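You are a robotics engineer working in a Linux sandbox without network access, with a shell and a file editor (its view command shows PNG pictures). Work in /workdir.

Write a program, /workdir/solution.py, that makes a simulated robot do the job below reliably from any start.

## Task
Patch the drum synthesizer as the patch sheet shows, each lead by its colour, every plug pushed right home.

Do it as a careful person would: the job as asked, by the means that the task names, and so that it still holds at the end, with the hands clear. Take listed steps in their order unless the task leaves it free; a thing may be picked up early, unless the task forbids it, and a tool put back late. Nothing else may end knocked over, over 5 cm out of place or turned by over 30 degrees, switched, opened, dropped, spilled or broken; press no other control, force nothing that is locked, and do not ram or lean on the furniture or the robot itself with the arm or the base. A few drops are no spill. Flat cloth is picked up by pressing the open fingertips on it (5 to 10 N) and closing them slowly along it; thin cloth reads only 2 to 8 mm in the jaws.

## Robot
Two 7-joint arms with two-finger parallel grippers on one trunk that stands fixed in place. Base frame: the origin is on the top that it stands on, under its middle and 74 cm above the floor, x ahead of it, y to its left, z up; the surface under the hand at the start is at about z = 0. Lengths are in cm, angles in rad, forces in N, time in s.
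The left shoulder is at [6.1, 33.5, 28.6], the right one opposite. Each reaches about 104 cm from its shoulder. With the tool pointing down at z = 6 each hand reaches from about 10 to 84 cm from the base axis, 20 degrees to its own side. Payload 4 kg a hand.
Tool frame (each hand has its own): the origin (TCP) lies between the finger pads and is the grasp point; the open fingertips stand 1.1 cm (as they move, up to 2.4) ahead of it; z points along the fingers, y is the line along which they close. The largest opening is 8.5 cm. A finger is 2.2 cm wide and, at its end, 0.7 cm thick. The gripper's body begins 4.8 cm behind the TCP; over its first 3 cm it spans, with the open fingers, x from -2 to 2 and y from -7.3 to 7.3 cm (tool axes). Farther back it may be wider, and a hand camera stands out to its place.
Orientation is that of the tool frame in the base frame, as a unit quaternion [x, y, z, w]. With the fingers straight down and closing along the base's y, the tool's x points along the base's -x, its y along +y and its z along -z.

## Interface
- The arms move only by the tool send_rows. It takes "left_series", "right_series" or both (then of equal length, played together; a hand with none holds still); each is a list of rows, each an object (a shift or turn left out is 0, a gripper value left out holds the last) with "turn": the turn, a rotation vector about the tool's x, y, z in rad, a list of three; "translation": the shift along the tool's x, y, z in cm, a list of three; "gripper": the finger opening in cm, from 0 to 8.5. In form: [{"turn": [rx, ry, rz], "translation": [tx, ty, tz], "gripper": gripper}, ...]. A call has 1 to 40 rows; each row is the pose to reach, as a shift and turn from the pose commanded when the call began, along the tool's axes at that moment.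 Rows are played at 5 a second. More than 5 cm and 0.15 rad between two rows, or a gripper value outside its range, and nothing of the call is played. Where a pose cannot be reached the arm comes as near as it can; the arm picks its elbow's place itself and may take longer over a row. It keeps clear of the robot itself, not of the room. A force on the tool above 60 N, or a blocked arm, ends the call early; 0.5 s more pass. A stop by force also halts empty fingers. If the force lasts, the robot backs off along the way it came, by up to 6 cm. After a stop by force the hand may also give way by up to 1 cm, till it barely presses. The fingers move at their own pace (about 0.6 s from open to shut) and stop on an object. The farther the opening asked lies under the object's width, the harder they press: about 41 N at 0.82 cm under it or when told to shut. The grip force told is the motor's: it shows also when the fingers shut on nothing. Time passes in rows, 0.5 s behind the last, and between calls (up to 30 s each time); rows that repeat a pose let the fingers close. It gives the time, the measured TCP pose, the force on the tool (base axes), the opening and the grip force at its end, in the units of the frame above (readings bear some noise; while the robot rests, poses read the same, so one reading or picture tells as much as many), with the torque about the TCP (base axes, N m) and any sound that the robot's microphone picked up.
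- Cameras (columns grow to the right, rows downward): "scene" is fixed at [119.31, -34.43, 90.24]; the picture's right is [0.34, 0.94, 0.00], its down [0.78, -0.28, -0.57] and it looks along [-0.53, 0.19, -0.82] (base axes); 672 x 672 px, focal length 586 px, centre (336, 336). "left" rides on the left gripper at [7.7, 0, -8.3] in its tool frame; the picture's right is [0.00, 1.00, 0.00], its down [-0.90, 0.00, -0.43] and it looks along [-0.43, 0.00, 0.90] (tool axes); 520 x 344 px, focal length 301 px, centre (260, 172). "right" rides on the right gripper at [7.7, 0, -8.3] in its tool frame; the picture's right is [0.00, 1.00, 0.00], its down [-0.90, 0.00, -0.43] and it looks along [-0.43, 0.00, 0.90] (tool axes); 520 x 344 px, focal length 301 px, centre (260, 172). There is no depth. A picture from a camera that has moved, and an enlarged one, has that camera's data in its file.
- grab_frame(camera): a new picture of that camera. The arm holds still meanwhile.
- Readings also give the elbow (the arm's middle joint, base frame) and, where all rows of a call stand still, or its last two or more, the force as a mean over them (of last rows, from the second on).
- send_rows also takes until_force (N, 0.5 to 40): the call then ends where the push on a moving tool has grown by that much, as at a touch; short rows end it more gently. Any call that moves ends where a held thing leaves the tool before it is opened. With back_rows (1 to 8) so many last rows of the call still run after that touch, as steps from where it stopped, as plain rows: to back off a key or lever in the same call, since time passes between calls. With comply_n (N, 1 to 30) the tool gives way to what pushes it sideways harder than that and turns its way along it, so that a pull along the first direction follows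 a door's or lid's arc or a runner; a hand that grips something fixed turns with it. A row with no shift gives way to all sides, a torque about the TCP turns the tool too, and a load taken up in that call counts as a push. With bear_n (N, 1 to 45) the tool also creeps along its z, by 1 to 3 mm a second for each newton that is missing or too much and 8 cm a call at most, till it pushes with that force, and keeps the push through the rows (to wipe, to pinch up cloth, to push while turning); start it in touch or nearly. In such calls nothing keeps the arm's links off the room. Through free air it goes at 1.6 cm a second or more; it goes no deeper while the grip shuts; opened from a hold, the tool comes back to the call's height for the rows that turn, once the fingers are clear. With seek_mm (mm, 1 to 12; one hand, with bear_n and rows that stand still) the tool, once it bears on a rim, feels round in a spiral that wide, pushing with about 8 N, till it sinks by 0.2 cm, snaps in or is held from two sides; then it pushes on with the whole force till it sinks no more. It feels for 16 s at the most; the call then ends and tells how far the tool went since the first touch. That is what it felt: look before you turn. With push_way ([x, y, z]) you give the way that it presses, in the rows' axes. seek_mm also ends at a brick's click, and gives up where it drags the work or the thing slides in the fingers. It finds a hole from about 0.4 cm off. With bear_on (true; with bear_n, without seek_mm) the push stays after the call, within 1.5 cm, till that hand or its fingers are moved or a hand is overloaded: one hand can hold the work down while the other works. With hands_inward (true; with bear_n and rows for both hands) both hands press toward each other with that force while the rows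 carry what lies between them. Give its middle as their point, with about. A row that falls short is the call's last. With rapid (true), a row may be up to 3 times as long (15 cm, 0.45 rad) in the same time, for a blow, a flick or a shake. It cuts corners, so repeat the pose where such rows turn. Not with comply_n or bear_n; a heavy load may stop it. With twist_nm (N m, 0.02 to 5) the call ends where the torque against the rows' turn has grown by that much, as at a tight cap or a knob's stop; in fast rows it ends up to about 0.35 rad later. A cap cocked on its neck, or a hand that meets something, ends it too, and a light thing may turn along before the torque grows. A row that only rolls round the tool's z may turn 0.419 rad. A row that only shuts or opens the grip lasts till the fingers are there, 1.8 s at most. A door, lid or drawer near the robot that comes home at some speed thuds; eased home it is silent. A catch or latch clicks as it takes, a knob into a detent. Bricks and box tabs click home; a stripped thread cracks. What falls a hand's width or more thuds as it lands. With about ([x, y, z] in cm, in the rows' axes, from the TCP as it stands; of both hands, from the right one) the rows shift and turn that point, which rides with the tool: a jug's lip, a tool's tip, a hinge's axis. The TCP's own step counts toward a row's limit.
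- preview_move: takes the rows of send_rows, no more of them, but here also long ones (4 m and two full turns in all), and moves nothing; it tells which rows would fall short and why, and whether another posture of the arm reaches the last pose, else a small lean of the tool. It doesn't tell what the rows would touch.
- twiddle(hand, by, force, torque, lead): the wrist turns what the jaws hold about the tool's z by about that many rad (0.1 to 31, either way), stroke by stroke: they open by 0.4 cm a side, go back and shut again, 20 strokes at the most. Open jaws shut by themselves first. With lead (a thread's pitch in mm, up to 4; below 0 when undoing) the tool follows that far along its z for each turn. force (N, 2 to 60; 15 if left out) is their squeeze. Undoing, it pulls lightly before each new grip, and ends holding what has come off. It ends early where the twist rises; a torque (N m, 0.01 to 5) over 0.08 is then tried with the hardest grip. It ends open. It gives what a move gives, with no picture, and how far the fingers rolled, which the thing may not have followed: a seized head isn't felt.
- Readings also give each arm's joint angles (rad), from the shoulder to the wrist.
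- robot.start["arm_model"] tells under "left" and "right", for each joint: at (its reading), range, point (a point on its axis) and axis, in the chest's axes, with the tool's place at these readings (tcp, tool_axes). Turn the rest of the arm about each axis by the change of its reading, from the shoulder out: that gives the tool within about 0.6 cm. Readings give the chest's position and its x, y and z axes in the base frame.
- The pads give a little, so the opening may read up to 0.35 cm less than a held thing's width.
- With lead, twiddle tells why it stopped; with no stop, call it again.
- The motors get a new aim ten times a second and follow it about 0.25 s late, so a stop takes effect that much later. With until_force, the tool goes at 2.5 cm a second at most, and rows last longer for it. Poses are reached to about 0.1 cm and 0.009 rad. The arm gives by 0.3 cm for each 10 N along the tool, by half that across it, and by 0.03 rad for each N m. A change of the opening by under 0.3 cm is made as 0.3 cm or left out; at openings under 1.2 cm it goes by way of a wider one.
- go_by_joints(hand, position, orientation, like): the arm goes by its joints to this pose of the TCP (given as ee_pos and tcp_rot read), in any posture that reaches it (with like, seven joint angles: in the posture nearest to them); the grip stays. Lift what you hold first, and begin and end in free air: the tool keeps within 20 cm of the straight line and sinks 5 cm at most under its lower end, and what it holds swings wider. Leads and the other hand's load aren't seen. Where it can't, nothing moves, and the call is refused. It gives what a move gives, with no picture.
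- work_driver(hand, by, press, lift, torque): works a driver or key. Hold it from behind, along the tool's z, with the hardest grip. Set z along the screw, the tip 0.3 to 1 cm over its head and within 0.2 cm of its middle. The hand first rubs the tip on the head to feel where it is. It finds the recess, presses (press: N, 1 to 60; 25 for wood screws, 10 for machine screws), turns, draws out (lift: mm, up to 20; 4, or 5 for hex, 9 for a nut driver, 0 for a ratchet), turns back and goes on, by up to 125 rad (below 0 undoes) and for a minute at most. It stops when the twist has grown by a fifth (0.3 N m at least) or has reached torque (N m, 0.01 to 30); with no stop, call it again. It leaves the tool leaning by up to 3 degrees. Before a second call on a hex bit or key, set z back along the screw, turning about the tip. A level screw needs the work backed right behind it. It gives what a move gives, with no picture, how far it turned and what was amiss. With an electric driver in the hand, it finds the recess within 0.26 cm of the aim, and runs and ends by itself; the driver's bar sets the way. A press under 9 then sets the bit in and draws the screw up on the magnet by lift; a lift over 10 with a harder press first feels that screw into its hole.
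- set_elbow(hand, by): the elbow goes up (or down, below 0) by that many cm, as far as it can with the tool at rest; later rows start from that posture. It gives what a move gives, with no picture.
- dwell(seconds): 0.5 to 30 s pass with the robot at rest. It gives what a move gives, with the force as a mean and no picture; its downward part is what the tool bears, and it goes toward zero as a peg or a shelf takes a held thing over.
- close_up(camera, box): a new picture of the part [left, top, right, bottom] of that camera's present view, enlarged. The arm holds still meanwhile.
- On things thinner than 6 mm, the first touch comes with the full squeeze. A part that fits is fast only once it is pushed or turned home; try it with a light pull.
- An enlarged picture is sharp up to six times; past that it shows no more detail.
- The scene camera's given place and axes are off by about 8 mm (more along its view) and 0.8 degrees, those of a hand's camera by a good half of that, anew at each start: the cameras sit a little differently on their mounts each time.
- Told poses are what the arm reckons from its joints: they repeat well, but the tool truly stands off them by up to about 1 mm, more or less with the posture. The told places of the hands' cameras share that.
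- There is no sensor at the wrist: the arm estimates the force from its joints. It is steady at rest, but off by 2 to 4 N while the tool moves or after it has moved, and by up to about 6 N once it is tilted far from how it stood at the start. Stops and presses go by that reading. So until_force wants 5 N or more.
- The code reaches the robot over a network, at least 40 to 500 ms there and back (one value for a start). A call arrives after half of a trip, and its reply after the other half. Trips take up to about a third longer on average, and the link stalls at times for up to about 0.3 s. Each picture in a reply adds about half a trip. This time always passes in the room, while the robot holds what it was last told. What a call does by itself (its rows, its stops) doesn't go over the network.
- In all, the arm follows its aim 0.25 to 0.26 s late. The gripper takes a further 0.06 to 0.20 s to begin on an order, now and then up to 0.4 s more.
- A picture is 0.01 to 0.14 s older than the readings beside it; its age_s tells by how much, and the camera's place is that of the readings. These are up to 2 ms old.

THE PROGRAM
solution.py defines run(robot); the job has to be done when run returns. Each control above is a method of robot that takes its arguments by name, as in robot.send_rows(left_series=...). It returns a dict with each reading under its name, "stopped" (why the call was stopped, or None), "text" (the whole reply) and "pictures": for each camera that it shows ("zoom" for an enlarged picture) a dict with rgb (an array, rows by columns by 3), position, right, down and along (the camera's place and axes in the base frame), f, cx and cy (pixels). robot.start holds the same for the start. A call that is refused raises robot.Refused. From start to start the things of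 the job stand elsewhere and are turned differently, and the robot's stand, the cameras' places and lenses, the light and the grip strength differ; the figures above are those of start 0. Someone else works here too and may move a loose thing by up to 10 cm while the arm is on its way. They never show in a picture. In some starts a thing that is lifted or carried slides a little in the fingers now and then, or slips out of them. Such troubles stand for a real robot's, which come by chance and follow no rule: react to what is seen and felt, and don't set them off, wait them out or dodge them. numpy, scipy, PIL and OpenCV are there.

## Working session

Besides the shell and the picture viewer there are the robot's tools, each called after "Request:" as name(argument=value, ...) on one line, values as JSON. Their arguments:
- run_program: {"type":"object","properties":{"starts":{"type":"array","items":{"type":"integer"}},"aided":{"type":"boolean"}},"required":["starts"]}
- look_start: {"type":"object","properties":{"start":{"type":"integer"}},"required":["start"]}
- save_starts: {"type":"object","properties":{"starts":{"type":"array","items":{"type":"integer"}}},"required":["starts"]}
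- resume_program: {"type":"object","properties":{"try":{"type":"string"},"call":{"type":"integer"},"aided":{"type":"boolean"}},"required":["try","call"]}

Start 0 reads:
time_s: 0.0
left_ee_pos: [53.64, 8.63, 27.61]
left_tcp_rot: [0.0, 1.0, 0.0, 0.0]
left_wrist_force: [0.1, 0.0, -0.1]
left_ft_torque: [-0.06, -0.03, -0.03]
left_gripper_width: 8.52
left_gripper_force: 0.1
left_joint angles: [0.234, 0.609, -0.452, 1.169, 0.257, 1.415, 2.489]
left_elbow: [29.41, 28.12, 63.2]
right_ee_pos: [47.29, -26.89, 28.48]
right_tcp_rot: [0.001, 1.0, 0.0, 0.001]
right_wrist_force: [0.1, 0.1, 0.1]
right_ft_torque: [-0.02, 0.01, -0.01]
right_gripper_width: 8.52
right_gripper_force: 0.1
right_joint angles: [-0.63, 0.576, -1.269, 1.571, 0.555, 1.407, 2.456]
right_elbow: [23.5, -47.0, 64.21]
chest position: [0.01, 0.01, 28.58]
chest axes: [[1.0, -0.0002, 0.0], [0.0002, 1.0, 0.0], [0.0, 0.0, 1.0]]
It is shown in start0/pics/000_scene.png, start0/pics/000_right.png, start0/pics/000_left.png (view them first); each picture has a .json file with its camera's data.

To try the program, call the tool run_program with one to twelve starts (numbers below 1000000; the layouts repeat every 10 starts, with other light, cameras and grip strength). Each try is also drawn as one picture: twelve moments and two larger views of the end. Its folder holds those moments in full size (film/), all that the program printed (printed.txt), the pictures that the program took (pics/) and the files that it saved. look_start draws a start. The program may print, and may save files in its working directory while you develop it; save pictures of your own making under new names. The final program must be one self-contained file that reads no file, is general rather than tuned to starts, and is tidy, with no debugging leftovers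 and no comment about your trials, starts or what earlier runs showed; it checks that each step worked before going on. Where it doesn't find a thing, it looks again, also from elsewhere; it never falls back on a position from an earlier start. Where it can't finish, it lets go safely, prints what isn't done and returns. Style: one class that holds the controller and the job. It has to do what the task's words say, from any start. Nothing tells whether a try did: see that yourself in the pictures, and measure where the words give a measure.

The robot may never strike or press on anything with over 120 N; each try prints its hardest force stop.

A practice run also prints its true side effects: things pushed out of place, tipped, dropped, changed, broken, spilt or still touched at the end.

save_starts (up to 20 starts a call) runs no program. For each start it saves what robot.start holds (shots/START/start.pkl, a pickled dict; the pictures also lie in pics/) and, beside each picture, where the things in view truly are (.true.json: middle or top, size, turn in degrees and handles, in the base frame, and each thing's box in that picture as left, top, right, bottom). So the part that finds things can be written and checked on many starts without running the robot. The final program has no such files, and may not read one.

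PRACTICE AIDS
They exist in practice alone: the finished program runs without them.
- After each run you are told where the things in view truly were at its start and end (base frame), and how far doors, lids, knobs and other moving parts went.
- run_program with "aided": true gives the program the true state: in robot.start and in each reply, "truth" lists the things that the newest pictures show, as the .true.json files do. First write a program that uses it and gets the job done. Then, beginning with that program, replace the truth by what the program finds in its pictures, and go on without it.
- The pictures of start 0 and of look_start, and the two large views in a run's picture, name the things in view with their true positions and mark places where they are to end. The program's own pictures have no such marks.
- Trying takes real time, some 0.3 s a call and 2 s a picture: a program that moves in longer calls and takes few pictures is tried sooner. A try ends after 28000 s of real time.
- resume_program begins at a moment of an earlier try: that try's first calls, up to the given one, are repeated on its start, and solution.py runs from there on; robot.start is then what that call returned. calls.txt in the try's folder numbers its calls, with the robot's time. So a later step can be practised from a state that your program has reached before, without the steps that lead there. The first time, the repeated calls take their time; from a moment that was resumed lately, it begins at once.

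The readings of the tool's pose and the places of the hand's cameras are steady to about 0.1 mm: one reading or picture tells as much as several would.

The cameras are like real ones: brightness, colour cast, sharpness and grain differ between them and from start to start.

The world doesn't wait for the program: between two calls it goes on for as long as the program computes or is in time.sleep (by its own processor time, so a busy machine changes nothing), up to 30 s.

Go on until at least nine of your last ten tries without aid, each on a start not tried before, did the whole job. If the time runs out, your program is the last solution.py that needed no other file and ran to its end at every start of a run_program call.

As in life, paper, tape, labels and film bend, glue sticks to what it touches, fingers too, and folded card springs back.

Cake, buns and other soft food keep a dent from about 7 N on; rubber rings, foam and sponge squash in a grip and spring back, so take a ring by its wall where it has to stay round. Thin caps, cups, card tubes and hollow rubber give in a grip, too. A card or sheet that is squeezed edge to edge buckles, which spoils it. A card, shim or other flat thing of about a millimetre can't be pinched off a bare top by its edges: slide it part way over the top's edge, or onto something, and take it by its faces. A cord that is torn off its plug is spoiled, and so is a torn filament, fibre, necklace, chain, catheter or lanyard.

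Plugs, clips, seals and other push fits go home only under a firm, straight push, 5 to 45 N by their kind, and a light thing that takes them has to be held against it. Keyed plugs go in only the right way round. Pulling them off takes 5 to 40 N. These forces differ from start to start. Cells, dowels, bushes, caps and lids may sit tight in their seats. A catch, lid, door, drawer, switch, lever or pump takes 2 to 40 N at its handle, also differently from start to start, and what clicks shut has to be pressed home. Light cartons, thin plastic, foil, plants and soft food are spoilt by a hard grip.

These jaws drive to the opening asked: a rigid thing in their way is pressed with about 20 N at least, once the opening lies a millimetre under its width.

```bash
cd /workdir && ls -laR . | head -50 && cat start0/pics/*.json; nproc; free -g; python3 -c "import cv2, scipy, numpy; print(cv2.__version__, scipy.__version__, numpy.__version__)"
```

```text
.:
total 16
drwxr-xr-x  4 agent agent 4096 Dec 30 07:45 .
drwxr-xr-x 22 root  root  4096 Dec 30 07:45 ..
drwxr-xr-x  2 agent agent 4096 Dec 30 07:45 pics
drwxr-xr-x  3 agent agent 4096 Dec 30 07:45 start0

./pics:
total 8
drwxr-xr-x 2 agent agent 4096 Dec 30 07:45 .
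drwxr-xr-x 4 agent agent 4096 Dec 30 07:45 ..

./start0:
total 12
drwxr-xr-x 3 agent agent 4096 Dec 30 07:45 .
drwxr-xr-x 4 agent agent 4096 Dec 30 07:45 ..
drwxr-xr-x 2 agent agent 4096 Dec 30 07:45 pics

./start0/pics:
total 1248
drwxr-xr-x 2 agent agent   4096 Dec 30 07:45 .
drwxr-xr-x 3 agent agent   4096 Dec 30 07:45 ..
-rw-r--r-- 1 agent agent    189 Jan  1  1970 000_left.json
-rw-r--r-- 1 agent agent 264213 Jan  1  1970 000_left.png
-rw-r--r-- 1 agent agent    192 Jan  1  1970 000_right.json
-rw-r--r-- 1 agent agent 298161 Jan  1  1970 000_right.png
-rw-r--r-- 1 agent agent    196 Jan  1  1970 000_scene.json
-rw-r--r-- 1 agent agent 690884 Jan  1  1970 000_scene.png
{"position": [45.9, 8.7, 35.97], "right": [-0.0008, 1.0, 0.0004], "down": [0.9028, 0.0005, 0.4301], "along": [0.4301, 0.0007, -0.9028], "f": 300.8, "cx": 260.0, "cy": 172.0, "age_s": 0.055}{"position": [39.56, -26.96, 36.71], "right": [-0.0005, 1.0, 0.0012], "down": [0.9023, -0.0001, 0.431], "along": [0.431, 0.0013, -0.9023], "f": 300.8, "cx": 260.0, "cy": 172.0, "age_s": 0.038}{"position": [119.31, -34.43, 90.24], "right": [0.3403, 0.9403, 0.0], "down": [0.7751, -0.2805, -0.5662], "along": [-0.5324, 0.1927, -0.8243], "f": 586.3, "cx": 336.0, "cy": 336.0, "age_s": 0.089}2
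               total        used        free      shared  buff/cache   available
Mem:               3           0           3           0           0           3
Swap:              0           0           0
4.12.0 1.16.1 2.3.5
```

View /workdir/start0/pics/000_scene.png

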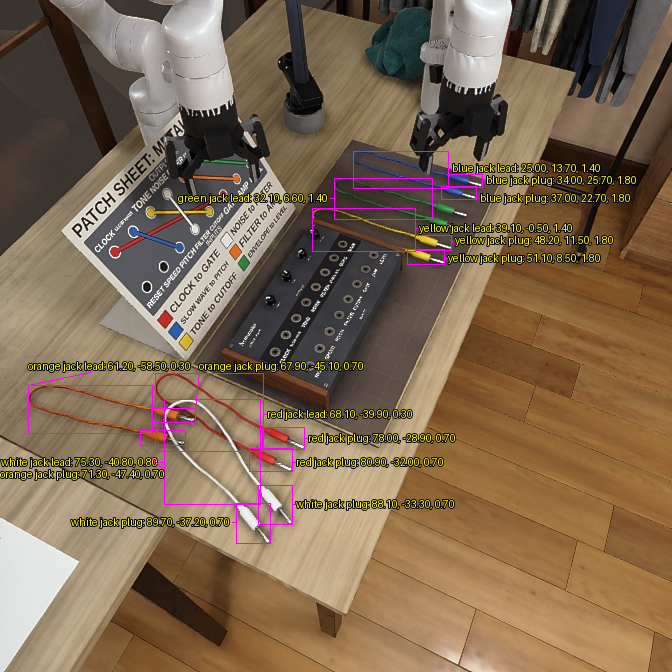

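View /workdir/start0/pics/000_right.png

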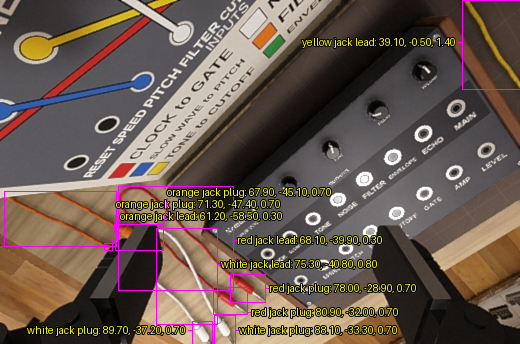

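View /workdir/start0/pics/000_left.png

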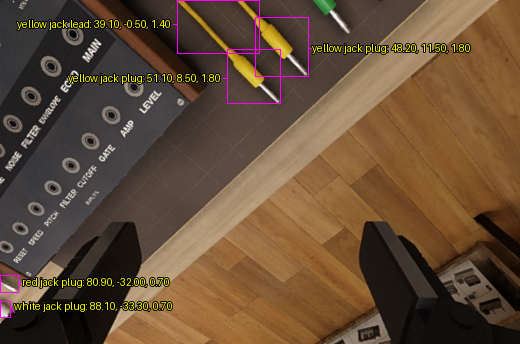

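Request:
save_starts(starts=[0,1,2,3,4,5,6,7,8,9,10,11,12,13,14,15,16,17,18,19])

```text
shots/0: start.pkl, pics/000_scene.true.json, pics/000_right.true.json, pics/000_left.true.json
shots/1: start.pkl, pics/000_scene.true.json, pics/000_right.true.json, pics/000_left.true.json
shots/2: start.pkl, pics/000_scene.true.json, pics/000_right.true.json, pics/000_left.true.json
shots/3: start.pkl, pics/000_scene.true.json, pics/000_right.true.json, pics/000_left.true.json
shots/4: start.pkl, pics/000_scene.true.json, pics/000_right.true.json, pics/000_left.true.json
shots/5: start.pkl, pics/000_scene.true.json, pics/000_right.true.json, pics/000_left.true.json
shots/6: start.pkl, pics/000_scene.true.json, pics/000_right.true.json, pics/000_left.true.json
shots/7: start.pkl, pics/000_scene.true.json, pics/000_right.true.json, pics/000_left.true.json
shots/8: start.pkl, pics/000_scene.true.json, pics/000_right.true.json, pics/000_left.true.json
shots/9: start.pkl, pics/000_scene.true.json, pics/000_right.true.json, pics/000_left.true.json
shots/10: start.pkl, pics/000_scene.true.json, pics/000_right.true.json, pics/000_left.true.json
shots/11: start.pkl, pics/000_scene.true.json, pics/000_right.true.json, pics/000_left.true.json
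shots/12: start.pkl, pics/000_scene.true.json, pics/000_right.true.json, pics/000_left.true.json
shots/13: start.pkl, pics/000_scene.true.json, pics/000_right.true.json, pics/000_left.true.json
shots/14: start.pkl, pics/000_scene.true.json, pics/000_right.true.json, pics/000_left.true.json
shots/15: start.pkl, pics/000_scene.true.json, pics/000_right.true.json, pics/000_left.true.json
shots/16: start.pkl, pics/000_scene.true.json, pics/000_right.true.json, pics/000_left.true.json
shots/17: start.pkl, pics/000_scene.true.json, pics/000_right.true.json, pics/000_left.true.json
shots/18: start.pkl, pics/000_scene.true.json, pics/000_right.true.json, pics/000_left.true.json
shots/19: start.pkl, pics/000_scene.true.json, pics/000_right.true.json, pics/000_left.true.json
```

```bash
cd /workdir && ls shots/0 shots/0/pics && cat shots/0/pics/000_scene.true.json && python3 -c "
import pickle
d=pickle.load(open('shots/0/start.pkl','rb'))
for k,v in d.items():
    if k=='pictures':
        for c,p in v.items(): print(c,{a:(b.shape if a=='rgb' else b) for a,b in p.items()})
    else: print(k,repr(v))
"
python3 -c "
from PIL import Image
for g in range(3):
    im=Image.new('RGB',(1344,1344))
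    for i in range(4):
        im.paste(Image.open(f'shots/{g*4+i}/pics/000_scene.png'),((i%2)*672,(i//2)*672))
    im.save(f'/tmp/m{g}.png')
"
```

```text
shots/0:
pics
start.pkl

shots/0/pics:
000_left.json
000_left.png
000_left.true.json
000_right.json
000_right.png
000_right.true.json
000_scene.json
000_scene.png
000_scene.true.json
{"time_s": 0.0, "things": [{"name": "red jack lead", "centre": [68.1, -39.9, 0.3], "corners": [[59.5, -44.3, 0.2], [61.6, -47.0, 0.2], [78.3, -34.5, 0.7], [75.4, -31.4, 0.7]], "top_z": 0.7, "box": [155, 373, 263, 451]}, {"name": "red jack plug", "centre": [80.9, -32.0, 0.7], "size": [1.3, 1.3, 7.6], "yaw": 134.0, "tilt": 90, "foot_top_z": [0.0, 1.3], "box": [249, 448, 292, 471]}, {"name": "red jack plug", "centre": [78.0, -28.9, 0.7], "size": [1.3, 1.3, 7.6], "yaw": 134.0, "tilt": 90, "foot_top_z": [0.0, 1.3], "box": [262, 427, 304, 449]}, {"name": "blue jack lead", "centre": [25.0, 13.7, 1.4], "corners": [[31.5, 23.1, 1.8], [16.8, 8.0, 1.3], [18.8, 5.7, 1.3], [34.4, 20.1, 1.8]], "top_z": 1.8, "box": [353, 151, 448, 188]}, {"name": "blue jack plug", "centre": [37.0, 22.7, 1.8], "size": [1.3, 1.3, 7.6], "yaw": 135.0, "tilt": 90, "foot_top_z": [1.1, 2.4], "box": [441, 186, 476, 199]}, {"name": "blue jack plug", "centre": [34.0, 25.7, 1.8], "size": [1.3, 1.3, 7.6], "yaw": 135.0, "tilt": 90, "foot_top_z": [1.1, 2.4], "box": [448, 174, 482, 187]}, {"name": "yellow jack lead", "centre": [39.1, -0.5, 1.4], "corners": [[45.6, 9.0, 1.8], [31.3, -7.2, 1.3], [32.9, -8.8, 1.3], [48.6, 6.0, 1.8]], "top_z": 1.8, "box": [312, 208, 415, 251]}, {"name": "yellow jack plug", "centre": [51.1, 8.5, 1.8], "size": [1.3, 1.3, 7.6], "yaw": 135.0, "tilt": 90, "foot_top_z": [1.1, 2.4], "box": [407, 249, 444, 264]}, {"name": "yellow jack plug", "centre": [48.2, 11.5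, 1.8], "size": [1.3, 1.3, 7.6], "yaw": 135.0, "tilt": 90, "foot_top_z": [1.1, 2.4], "box": [415, 235, 451, 250]}, {"name": "white jack lead", "centre": [75.3, -40.8, 0.8], "corners": [[66.3, -41.7, 0.8], [67.8, -46.0, 1.6], [86.3, -38.5, 0.7], [84.8, -34.6, 0.7]], "top_z": 1.6, "box": [164, 399, 260, 504]}, {"name": "white jack plug", "centre": [89.7, -37.2, 0.7], "size": [1.3, 1.3, 7.6], "yaw": 112.0, "tilt": 90, "foot_top_z": [0.0, 1.3], "box": [236, 503, 270, 543]}, {"name": "white jack plug", "centre": [88.1, -33.3, 0.7], "size": [1.3, 1.3, 7.6], "yaw": 112.0, "tilt": 90, "foot_top_z": [0.0, 1.3], "box": [258, 485, 292, 524]}, {"name": "orange jack lead", "centre": [61.2, -58.5, 0.3], "corners": [[65.8, -48.0, 0.7], [54.6, -66.0, 0.2], [56.6, -67.8, 0.2], [69.3, -50.4, 0.7]], "top_z": 0.7, "box": [28, 385, 152, 433]}, {"name": "orange jack plug", "centre": [71.3, -47.4, 0.7], "size": [1.3, 1.3, 7.6], "yaw": 146.0, "tilt": 90, "foot_top_z": [0.0, 1.3], "box": [140, 430, 185, 445]}, {"name": "orange jack plug", "centre": [67.9, -45.1, 0.7], "size": [1.3, 1.3, 7.6], "yaw": 146.0, "tilt": 90, "foot_top_z": [0.0, 1.3], "box": [151, 408, 195, 422]}, {"name": "green jack lead", "centre": [32.1, 6.6, 1.4], "corners": [[38.5, 16.0, 1.8], [24.1, 0.9, 1.3], [25.8, -1.3, 1.3], [41.5, 13.1, 1.8]], "top_z": 1.8, "box": [334, 178, 432, 219]}]}stopped None
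text 'time_s: 0.0\nleft_ee_pos: [53.64, 8.63, 27.61]\nleft_tcp_rot: [0.0, 1.0, 0.0, 0.0]\nleft_wrist_force: [0.1, 0.0, -0.1]\nleft_ft_torque: [-0.06, -0.03, -0.03]\nleft_gripper_width: 8.52\nleft_gripper_force: 0.1\nleft_joint angles: [0.234, 0.609, -0.452, 1.169, 0.257, 1.415, 2.489]\nleft_elbow: [29.41, 28.12, 63.2]\nright_ee_pos: [47.29, -26.89, 28.48]\nright_tcp_rot: [0.001, 1.0, 0.0, 0.001]\nright_wrist_force: [0.1, 0.1, 0.1]\nright_ft_torque: [-0.02, 0.01, -0.01]\nright_gripper_width: 8.52\nright_gripper_force: 0.1\nright_joint angles: [-0.63, 0.576, -1.269, 1.571, 0.555, 1.407, 2.456]\nright_elbow: [23.5, -47.0, 64.21]\nchest position: [0.01, 0.01, 28.58]\nchest axes: [[1.0, -0.0002, 0.0], [0.0002, 1.0, 0.0], [0.0, 0.0, 1.0]]'
time_s 0.0
left_ee_pos [53.64, 8.63, 27.61]
left_tcp_rot [0.0, 1.0, 0.0, 0.0]
left_wrist_force [0.1, 0.0, -0.1]
left_ft_torque [-0.06, -0.03, -0.03]
left_gripper_width 8.52
left_gripper_force 0.1
left_joint angles [0.234, 0.609, -0.452, 1.169, 0.257, 1.415, 2.489]
left_elbow [29.41, 28.12, 63.2]
right_ee_pos [47.29, -26.89, 28.48]
right_tcp_rot [0.001, 1.0, 0.0, 0.001]
right_wrist_force [0.1, 0.1, 0.1]
right_ft_torque [-0.02, 0.01, -0.01]
right_gripper_width 8.52
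right_gripper_force 0.1
right_joint angles [-0.63, 0.576, -1.269, 1.571, 0.555, 1.407, 2.456]
right_elbow [23.5, -47.0, 64.21]
chest position [0.01, 0.01, 28.58]
chest axes [[1.0, -0.0002, 0.0], [0.0002, 1.0, 0.0], [0.0, 0.0, 1.0]]
scene {'position': array([119.31, -34.43,  90.24]), 'right': array([0.3403, 0.9403, 0.    ]), 'down': array([ 0.7751, -0.2805, -0.5662]), 'along': array([-0.5324,  0.1927, -0.8243]), 'f': 586.3, 'cx': 336.0, 'cy': 336.0, 'age_s': 0.089, 'rgb': (672, 672, 3)}
right {'position': array([ 39.56, -26.96,  36.71]), 'right': array([-5.0e-04,  1.0e+00,  1.2e-03]), 'down': array([ 9.023e-01, -1.000e-04,  4.310e-01]), 'along': array([ 0.431 ,  0.0013, -0.9023]), 'f': 300.8, 'cx': 260.0, 'cy': 172.0, 'age_s': 0.038, 'rgb': (344, 520, 3)}
left {'position': array([45.9 ,  8.7 , 35.97]), 'right': array([-8.e-04,  1.e+00,  4.e-04]), 'down': array([9.028e-01, 5.000e-04, 4.301e-01]), 'along': array([ 4.301e-01,  7.000e-04, -9.028e-01]), 'f': 300.8, 'cx': 260.0, 'cy': 172.0, 'age_s': 0.055, 'rgb': (344, 520, 3)}
arm_model {'left': {'at': [0.23353, 0.60929, -0.45274, 1.16972, 0.25621, 1.41616, 2.48866], 'range': [[-3.05433, 3.05433], [-2.19911, 2.19911], [-3.05433, 3.05433], [0.03491, 2.53073], [-3.05433, 3.05433], [-2.04204, 2.04204], [-3.05433, 3.05433]], 'point': [[6.0, 33.0, -12.83], [6.12, 33.52, 0.0], [17.99, 31.36, 17.25], [29.35, 28.06, 34.67], [45.34, 15.04, 31.62], [53.64, 8.66, 29.99], [53.64, 8.65, 13.25]], 'axis': [[0.0, 0.0, -1.0], [0.2315, 0.9728, 0.0], [0.5568, -0.1325, 0.82], [0.5571, 0.7918, -0.2504], [0.7846, -0.6007, -0.1537], [0.6079, 0.794, 0.0001], [0.0003, -0.0001, -1.0]], 'slides': [False, False, False, False, False, False, False], 'tcp': [53.64, 8.64, -0.96], 'tool_axes': [[-1.0, 0.0005, -0.0003], [0.0005, 1.0, -0.0001], [0.0003, -0.0001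, -1.0]]}, 'right': {'at': [-0.63006, 0.57648, -1.26868, 1.5701, 0.55571, 1.40691, 2.45568], 'range': [[-3.05433, 3.05433], [-2.19911, 2.19911], [-3.05433, 3.05433], [0.03491, 2.53073], [-3.05433, 3.05433], [-2.04204, 2.04204], [-3.05433, 3.05433]], 'point': [[6.0, -33.0, -12.83], [5.68, -33.43, 0.0], [14.57, -40.71, 17.64], [23.54, -47.01, 35.61], [39.17, -33.54, 32.58], [47.25, -26.92, 30.86], [47.27, -26.89, 14.12]], 'axis': [[0.0, 0.0, 1.0], [0.5892, 0.808, 0.0], [-0.4404, 0.3211, -0.8384], [-0.4715, 0.712, 0.5204], [-0.7643, -0.6242, 0.1616], [-0.6326, 0.7745, -0.0002], [-0.0014, -0.0008, 1.0]], 'slides': [False, False, False, False, False, False, False], 'tcp': [47.28, -26.88, -0.09], 'tool_axes': [[-1.0, 0.001, -0.0014], [0.001, 1.0, 0.0008], [0.0014, 0.0008, -1.0]]}}
```

View /tmp/m0.png

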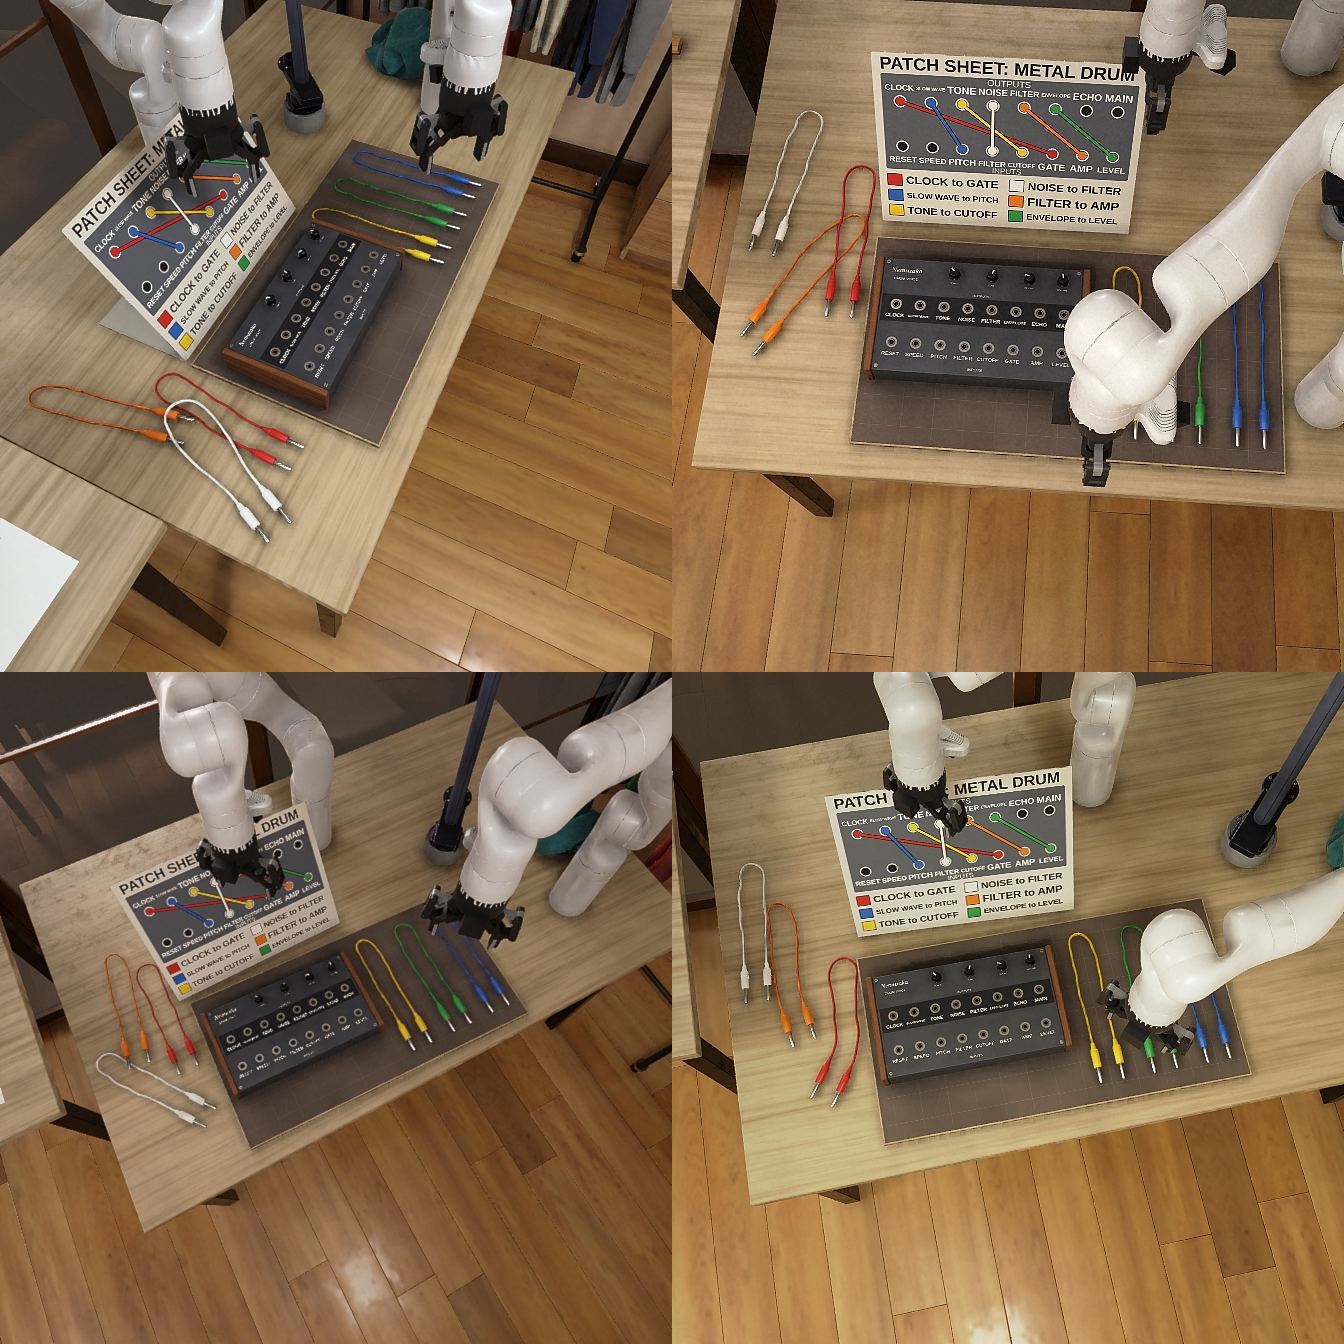

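View /tmp/m1.png

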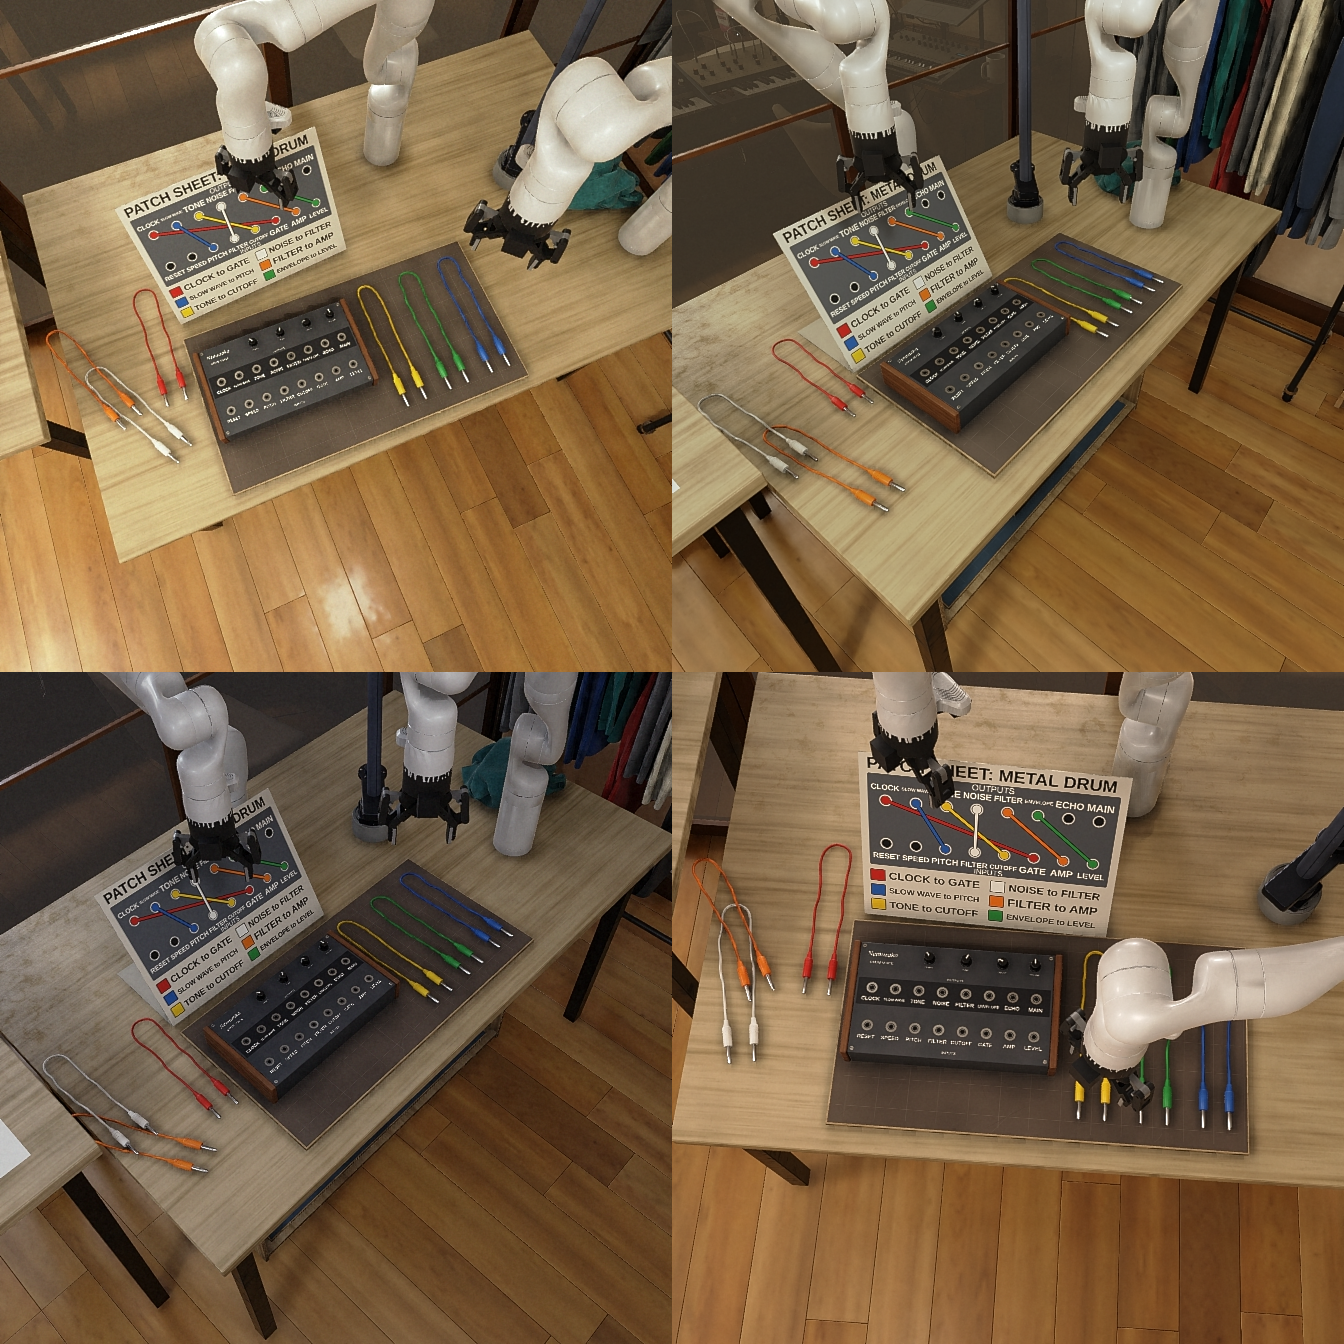

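View /tmp/m2.png

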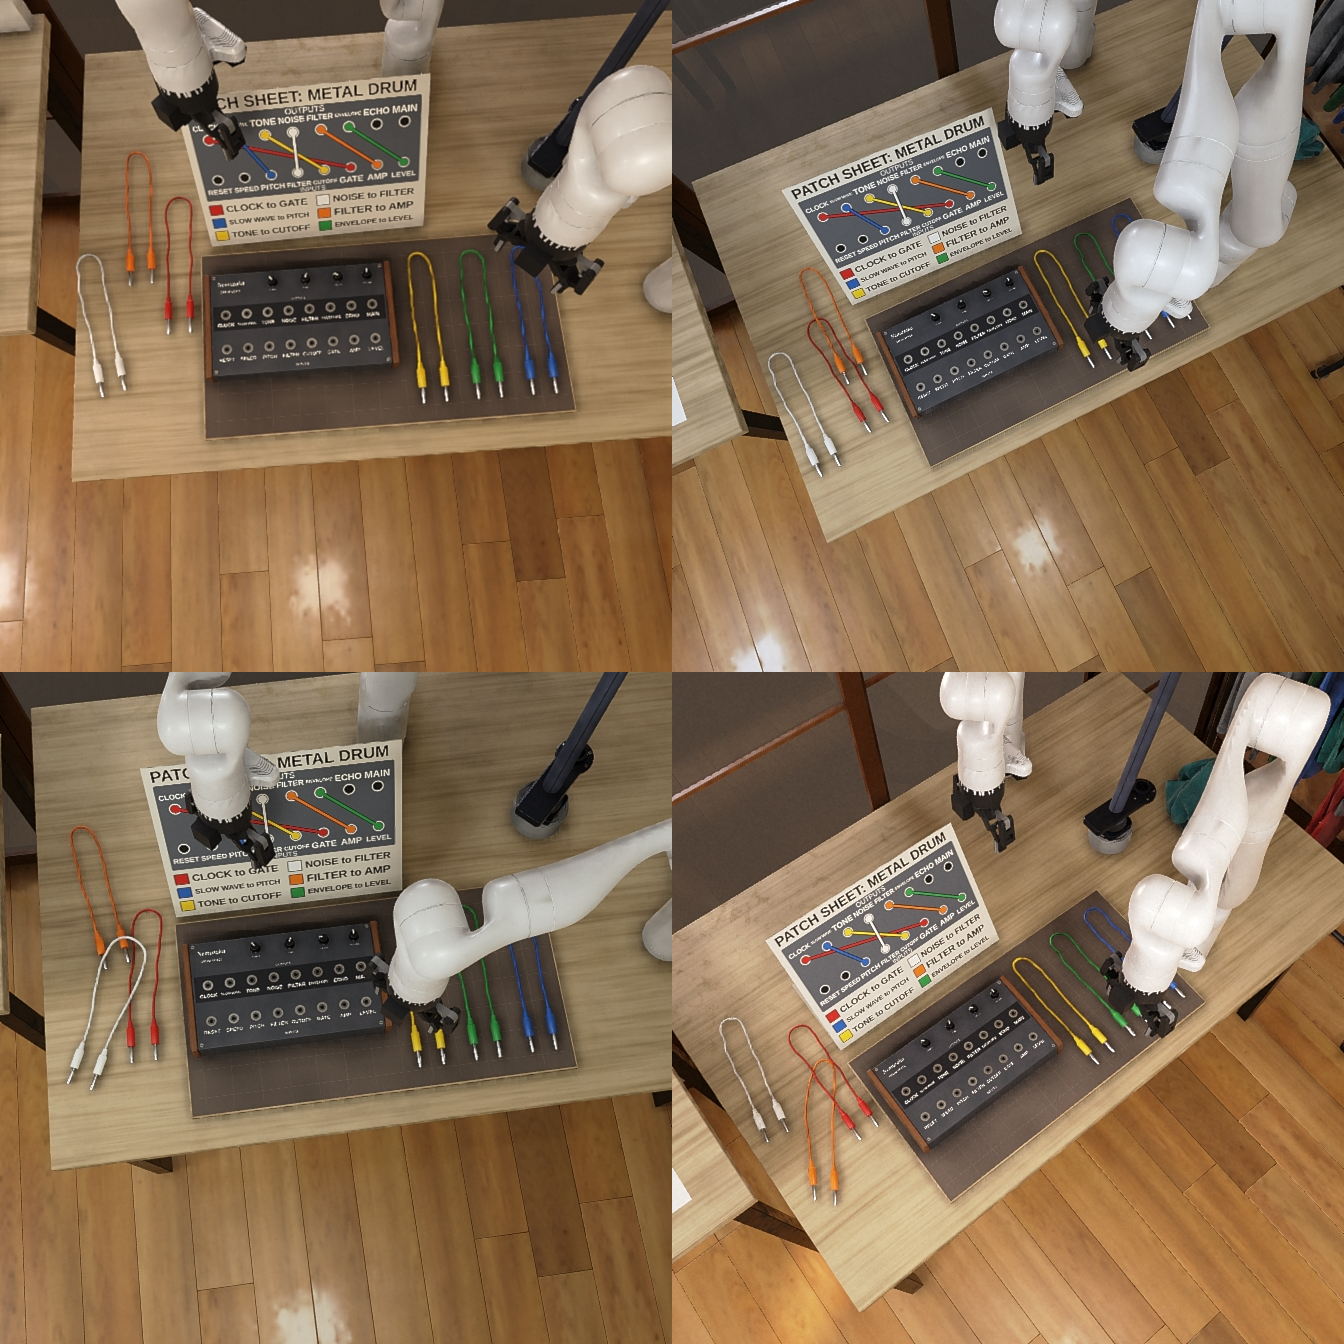

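```bash
cd /workdir && python3 -c "
import pickle,json
import numpy as np
np.set_printoptions(precision=2,suppress=True)
for s in range(20):
    d=pickle.load(open(f'shots/{s}/start.pkl','rb'))
    th={}
    for c in ['scene','left','right']:
        for t in json.load(open(f'shots/{s}/pics/000_{c}.true.json'))['things']:
            th[(t['name'],tuple(t['centre']))]=t
    print('==',s,'L',d['left_ee_pos'],d['left_tcp_rot'],'R',d['right_ee_pos'],d['right_tcp_rot'],'cam',d['pictures']['scene']['position'],d['pictures']['scene']['f'],d['pictures']['left']['f'])
    print('   '+' | '.join(f\"{k[0].split()[0]} {k[1]} {t.get('yaw')}\" for k,t in sorted(th.items()) if 'lead' not in k[0]))
    o=[k[0] for k in th if 'jack' not in k[0]]
    if o: print(o)
"

```

```text
== 0 L [53.64, 8.63, 27.61] [0.0, 1.0, 0.0, 0.0] R [47.29, -26.89, 28.48] [0.001, 1.0, 0.0, 0.001] cam [119.31 -34.43  90.24] 586.3 300.8
   blue (34.0, 25.7, 1.8) 135.0 | blue (37.0, 22.7, 1.8) 135.0 | orange (67.9, -45.1, 0.7) 146.0 | orange (71.3, -47.4, 0.7) 146.0 | red (78.0, -28.9, 0.7) 134.0 | red (80.9, -32.0, 0.7) 134.0 | white (88.1, -33.3, 0.7) 112.0 | white (89.7, -37.2, 0.7) 112.0 | yellow (48.2, 11.5, 1.8) 135.0 | yellow (51.1, 8.5, 1.8) 135.0
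== 1 L [44.83, 49.04, 34.38] [0.002, 1.0, 0.001, 0.0] R [37.55, -2.23, 28.03] [-0.001, 1.0, 0.0, 0.0] cam [ 52.49  77.73 143.3 ] 923.2 300.8
   blue (15.9, 38.0, 1.8) 180.0 | blue (20.1, 38.0, 1.8) 180.0 | orange (96.0, 28.3, 0.7) 149.0 | orange (98.7, 24.9, 0.7) 153.0 | red (82.7, 20.2, 0.7) 179.0 | red (86.9, 20.2, 0.7) 179.0 | white (96.8, 10.0, 0.7) 171.0 | white (100.9, 9.3, 0.7) 171.0 | yellow (35.9, 37.9, 1.8) 180.0 | yellow (40.1, 37.9, 1.8) 180.0
== 2 L [45.44, 6.71, 36.58] [0.003, 1.0, 0.0, 0.001] R [43.86, -32.09, 31.29] [0.0, 1.0, 0.0, 0.0] cam [ 90.9   -1.15 109.43] 517.6 300.8
   blue (35.8, 21.2, 1.8) 133.0 | blue (38.7, 18.1, 1.8) 133.0 | orange (71.3, -50.7, 0.7) 128.0 | orange (73.9, -54.1, 0.7) 128.0 | red (69.2, -40.7, 0.7) 135.0 | red (72.2, -43.6, 0.7) 135.0 | white (78.8, -34.4, 0.7) 171.0 | white (83.0, -35.0, 0.7) 171.0 | yellow (49.5, 6.6, 1.8) 133.0 | yellow (52.4, 3.5, 1.8) 133.0
== 3 L [54.33, 2.03, 30.91] [-0.001, 1.0, 0.0, 0.0] R [41.33, -45.64, 27.86] [0.001, 1.0, 0.0, 0.0] cam [ 91.84   3.17 148.18] 833.7 300.8
   blue (37.9, 15.9, 1.8) 134.0 | blue (40.9, 12.9, 1.8) 134.0 | orange (77.1, -50.4, 0.7) 145.0 | orange (80.5, -52.8, 0.7) 145.0 | red (84.0, -37.9, 0.7) 101.0 | red (84.8, -42.1, 0.7) 101.0 | white (75.3, -61.6, 0.7) 131.0 | white (78.1, -64.8, 0.7) 131.0 | yellow (51.9, 1.6, 1.8) 134.0 | yellow (54.8, -1.4, 1.8) 134.0
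== 4 L [45.95, -0.56, 38.17] [0.001, 1.0, 0.0, 0.0] R [45.97, -44.38, 29.25] [0.001, 1.0, 0.0, 0.0] cam [ 93.82 -10.32 114.26] 537.6 300.8
   blue (46.5, 10.5, 1.8) 134.0 | blue (49.4, 7.5, 1.8) 134.0 | orange (87.9, -59.5, 0.7) 160.0 | orange (91.8, -61.1, 0.7) 159.0 | red (79.8, -51.3, 0.7) 135.0 | red (82.8, -54.3, 0.7) 135.0 | white (89.8, -46.8, 0.7) 164.0 | white (94.0, -47.6, 0.7) 164.0 | yellow (60.4, -3.9, 1.8) 134.0 | yellow (63.4, -6.9, 1.8) 134.0
== 5 L [45.26, 7.95, 29.48] [0.0, 1.0, 0.0, -0.001] R [44.42, -31.36, 29.54] [0.001, 1.0, 0.0, 0.001] cam [137.17 -16.92  79.96] 555.0 300.8
   blue (34.0, 25.7, 1.8) 135.0 | blue (37.0, 22.7, 1.8) 135.0 | orange (83.8, -32.7, 0.7) 145.0 | orange (87.2, -35.1, 0.7) 145.0 | red (63.9, -39.0, 0.7) 134.0 | red (66.8, -42.0, 0.7) 134.0 | white (76.3, -47.7, 0.7) 141.0 | white (79.6, -50.4, 0.7) 141.0 | yellow (48.2, 11.5, 1.8) 135.0 | yellow (51.1, 8.5, 1.8) 135.0
== 6 L [45.61, 5.64, 38.19] [0.0, 1.0, 0.0, 0.0] R [46.03, -28.97, 30.48] [0.0, 1.0, 0.0, 0.0] cam [143.17  -8.13 125.1 ] 765.3 300.8
   blue (34.0, 25.7, 1.8) 135.0 | blue (37.0, 22.7, 1.8) 135.0 | orange (83.6, -34.4, 0.7) 163.0 | orange (87.6, -35.7, 0.7) 163.0 | red (72.6, -30.4, 0.7) 134.0 | red (75.5, -33.4, 0.7) 134.0 | white (79.1, -44.7, 0.7) 142.0 | white (82.7, -47.7, 0.8) 139.0 | yellow (48.2, 11.5, 1.8) 135.0 | yellow (51.1, 8.5, 1.8) 135.0
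== 7 L [54.05, 5.3, 29.17] [-0.001, 1.0, 0.0, 0.0] R [45.83, -42.9, 33.62] [0.0, 1.0, -0.001, 0.001] cam [ 86.29  19.09 145.38] 923.2 300.8
   blue (35.0, 19.7, 1.8) 135.0 | blue (38.0, 16.7, 1.8) 135.0 | orange (77.2, -48.5, 0.7) 164.0 | orange (81.0, -49.2, 0.7) 159.0 | red (69.2, -40.7, 0.7) 135.0 | red (72.2, -43.6, 0.7) 135.0 | white (85.9, -39.9, 0.7) 145.0 | white (89.4, -42.3, 0.7) 149.0 | yellow (49.1, 5.5, 1.8) 135.0 | yellow (52.1, 2.5, 1.8) 135.0
== 8 L [36.25, 10.03, 35.07] [0.0, 1.0, 0.0, 0.0] R [49.17, -38.4, 32.61] [0.0, 1.0, 0.0, 0.001] cam [ 75.66  10.23 111.39] 609.1 300.8
   blue (34.0, 25.7, 1.8) 135.0 | blue (37.0, 22.7, 1.8) 135.0 | orange (67.0, -46.3, 0.7) 137.0 | orange (70.1, -49.2, 0.7) 137.0 | red (69.2, -33.6, 0.7) 135.0 | red (72.2, -36.6, 0.7) 135.0 | white (85.8, -35.6, 0.7) 147.0 | white (89.3, -37.9, 0.7) 147.0 | yellow (48.2, 11.5, 1.8) 135.0 | yellow (51.1, 8.5, 1.8) 135.0
== 9 L [41.08, 40.93, 29.02] [-0.001, 1.0, 0.0, 0.001] R [37.43, 3.98, 25.17] [-0.001, 1.0, 0.0, 0.0] cam [ 66.14  52.91 109.75] 513.5 300.8
   blue (19.8, 38.3, 1.8) -180.0 | green (25.6, 38.4, 1.8) -180.0 | orange (84.6, 18.0, 0.7) -178.0 | orange (88.9, 18.1, 0.7) -178.0 | red (84.8, 29.5, 0.7) -171.0 | red (89.0, 29.8, 0.7) -172.0 | white (97.0, 33.4, 0.7) -175.0 | white (101.2, 33.7, 0.7) -175.0 | yellow (35.6, 38.4, 1.8) -180.0 | yellow (39.8, 38.4, 1.8) -180.0
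== 10 L [54.05, 5.33, 30.23] [0.001, 1.0, 0.0, 0.0] R [49.61, -30.18, 29.93] [0.001, 1.0, 0.0, 0.001] cam [ 86.55  15.99 145.24] 837.2 300.8
   blue (34.0, 25.7, 1.8) 135.0 | blue (37.0, 22.7, 1.8) 135.0 | orange (67.9, -45.1, 0.7) 146.0 | orange (71.3, -47.4, 0.7) 146.0 | red (78.0, -28.9, 0.7) 134.0 | red (80.9, -32.0, 0.7) 134.0 | white (88.1, -33.3, 0.7) 112.0 | white (89.7, -37.2, 0.7) 112.0 | yellow (48.2, 11.5, 1.8) 135.0 | yellow (51.1, 8.5, 1.8) 135.0
== 11 L [40.13, 44.07, 34.79] [0.0, 1.0, 0.0, 0.0] R [37.59, 1.72, 35.66] [0.0, 1.0, 0.002, 0.0] cam [ 85.67  68.69 143.78] 735.1 300.8
   blue (15.9, 38.0, 1.8) 180.0 | green (30.1, 38.0, 1.8) 180.0 | orange (96.0, 28.3, 0.7) 149.0 | orange (98.7, 24.9, 0.7) 153.0 | red (82.7, 20.2, 0.7) 179.0 | red (86.9, 20.2, 0.7) 179.0 | white (96.8, 10.0, 0.7) 171.0 | white (100.9, 9.3, 0.7) 171.0 | yellow (35.9, 37.9, 1.8) 180.0 | yellow (40.1, 37.9, 1.8) 180.0
== 12 L [54.33, 0.36, 29.38] [0.0, 1.0, 0.0, 0.001] R [44.11, -31.94, 28.59] [0.001, 1.0, -0.001, 0.001] cam [ 95.82 -15.94 108.27] 514.6 300.8
   blue (35.8, 21.2, 1.8) 133.0 | blue (38.7, 18.1, 1.8) 133.0 | orange (71.3, -50.7, 0.7) 128.0 | orange (73.9, -54.1, 0.7) 128.0 | red (69.2, -40.7, 0.7) 135.0 | red (72.2, -43.6, 0.7) 135.0 | white (78.8, -34.4, 0.7) 171.0 | white (83.0, -35.0, 0.7) 171.0 | yellow (49.5, 6.6, 1.8) 133.0 | yellow (52.4, 3.5, 1.8) 133.0
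== 13 L [54.37, 1.53, 31.78] [-0.001, 1.0, 0.0, 0.0] R [21.83, -63.69, 34.72] [0.0, 1.0, 0.0, 0.0] cam [124.07 -55.32  89.87] 561.2 300.8
   blue (37.9, 15.9, 1.8) 134.0 | blue (40.9, 12.9, 1.8) 134.0 | orange (77.1, -50.4, 0.7) 145.0 | orange (80.5, -52.8, 0.7) 145.0 | red (84.0, -37.9, 0.7) 101.0 | red (84.8, -42.1, 0.7) 101.0 | white (75.3, -61.6, 0.7) 131.0 | white (78.1, -64.8, 0.7) 131.0 | yellow (51.9, 1.6, 1.8) 134.0 | yellow (54.8, -1.4, 1.8) 134.0
== 14 L [45.92, 2.32, 38.2] [0.0, 1.0, 0.0, 0.0] R [46.08, -47.72, 29.73] [0.002, 1.0, 0.0, 0.001] cam [134.05 -40.17  92.89] 554.9 300.8
   blue (46.5, 10.5, 1.8) 134.0 | blue (49.4, 7.5, 1.8) 134.0 | orange (87.9, -59.5, 0.7) 160.0 | orange (91.8, -61.1, 0.7) 159.0 | red (79.8, -51.3, 0.7) 135.0 | red (82.8, -54.3, 0.7) 135.0 | white (89.8, -46.8, 0.7) 164.0 | white (94.0, -47.6, 0.7) 164.0 | yellow (60.4, -3.9, 1.8) 134.0 | yellow (63.4, -6.9, 1.8) 134.0
== 15 L [36.76, 7.75, 34.19] [0.001, 1.0, 0.0, 0.0] R [46.99, -27.35, 32.62] [0.001, 1.0, 0.001, 0.0] cam [ 82.74  -0.3  115.15] 542.9 300.8
   blue (34.0, 25.7, 1.8) 135.0 | blue (37.0, 22.7, 1.8) 135.0 | orange (83.8, -32.7, 0.7) 145.0 | orange (87.2, -35.1, 0.7) 145.0 | red (63.9, -39.0, 0.7) 134.0 | red (66.8, -42.0, 0.7) 134.0 | white (76.3, -47.7, 0.7) 141.0 | white (79.6, -50.4, 0.7) 141.0 | yellow (48.2, 11.5, 1.8) 135.0 | yellow (51.1, 8.5, 1.8) 135.0
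== 16 L [36.38, 9.56, 37.29] [0.001, 1.0, 0.0, 0.0] R [37.54, -26.53, 37.95] [0.001, 1.0, -0.001, 0.0] cam [ 82.46   3.24 114.36] 551.4 300.8
   blue (34.0, 25.7, 1.8) 135.0 | blue (37.0, 22.7, 1.8) 135.0 | orange (83.6, -34.4, 0.7) 163.0 | orange (87.6, -35.7, 0.7) 163.0 | red (72.6, -30.4, 0.7) 134.0 | red (75.5, -33.4, 0.7) 134.0 | white (79.1, -44.7, 0.7) 142.0 | white (82.7, -47.7, 0.8) 139.0 | yellow (48.2, 11.5, 1.8) 135.0 | yellow (51.1, 8.5, 1.8) 135.0
== 17 L [45.98, -0.6, 38.19] [0.001, 1.0, 0.0, 0.0] R [45.48, -40.74, 35.39] [0.001, 1.0, 0.001, -0.001] cam [ 76.45   2.92 114.92] 639.0 300.8
   blue (35.0, 19.7, 1.8) 135.0 | blue (38.0, 16.7, 1.8) 135.0 | orange (77.2, -48.5, 0.7) 164.0 | orange (81.0, -49.2, 0.7) 158.0 | red (69.2, -40.7, 0.7) 135.0 | red (72.2, -43.6, 0.7) 135.0 | white (85.9, -39.9, 0.7) 145.0 | white (89.4, -42.4, 0.7) 149.0 | yellow (49.1, 5.5, 1.8) 135.0 | yellow (52.1, 2.5, 1.8) 135.0
== 18 L [54.09, 5.36, 31.13] [0.0, 1.0, 0.0, 0.0] R [44.99, -30.52, 29.76] [0.001, 1.0, 0.0, 0.001] cam [ 94.1   17.03 142.16] 784.0 300.8
   blue (34.0, 25.7, 1.8) 135.0 | blue (37.0, 22.7, 1.8) 135.0 | orange (67.0, -46.3, 0.7) 137.0 | orange (70.1, -49.2, 0.7) 137.0 | red (69.2, -33.6, 0.7) 135.0 | red (72.2, -36.6, 0.7) 135.0 | white (85.8, -35.6, 0.7) 147.0 | white (89.3, -37.9, 0.7) 147.0 | yellow (48.2, 11.5, 1.8) 135.0 | yellow (51.1, 8.5, 1.8) 135.0
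== 19 L [40.41, 36.37, 30.26] [-0.001, 1.0, 0.0, 0.0] R [37.31, 4.88, 25.19] [-0.001, 1.0, 0.001, 0.0] cam [ 83.07  52.5  106.77] 513.5 300.8
   blue (15.6, 38.3, 1.8) -180.0 | blue (19.8, 38.3, 1.8) -180.0 | orange (84.6, 18.0, 0.7) -178.0 | orange (88.9, 18.1, 0.7) -178.0 | red (84.8, 29.5, 0.7) -171.0 | red (89.0, 29.8, 0.7) -172.0 | white (97.0, 33.4, 0.7) -175.0 | white (101.2, 33.7, 0.7) -175.0 | yellow (35.6, 38.4, 1.8) -180.0 | yellow (39.8, 38.4, 1.8) -180.0
```

Request:
look_start(start=1)

```text
time_s: 0.0
left_ee_pos: [44.83, 49.04, 34.38]
left_tcp_rot: [0.002, 1.0, 0.001, 0.0]
left_wrist_force: [0.0, 0.0, 0.0]
left_ft_torque: [0.0, 0.01, -0.01]
left_gripper_width: 8.53
left_gripper_force: 0.1
left_joint angles: [0.377, 0.389, 1.15, 1.463, -0.354, 1.515, -2.375]
left_elbow: [21.7, 27.79, 67.28]
right_ee_pos: [37.55, -2.23, 28.03]
right_tcp_rot: [-0.001, 1.0, 0.0, 0.0]
right_wrist_force: [0.0, -0.1, 0.0]
right_ft_torque: [0.01, 0.0, -0.01]
right_gripper_width: 8.53
right_gripper_force: 0.0
right_joint angles: [0.7, 0.344, -0.098, 1.527, 0.033, 1.272, 2.34]
right_elbow: [17.19, -24.29, 68.19]
chest position: [0.02, -0.01, 28.6]
chest axes: [[1.0, 0.0, 0.0], [0.0, 1.0, 0.0], [0.0, 0.0, 1.0]]
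pictures: runs/002_start1/pics/000_scene.png, runs/002_start1/pics/000_right.png, runs/002_start1/pics/000_left.png
```

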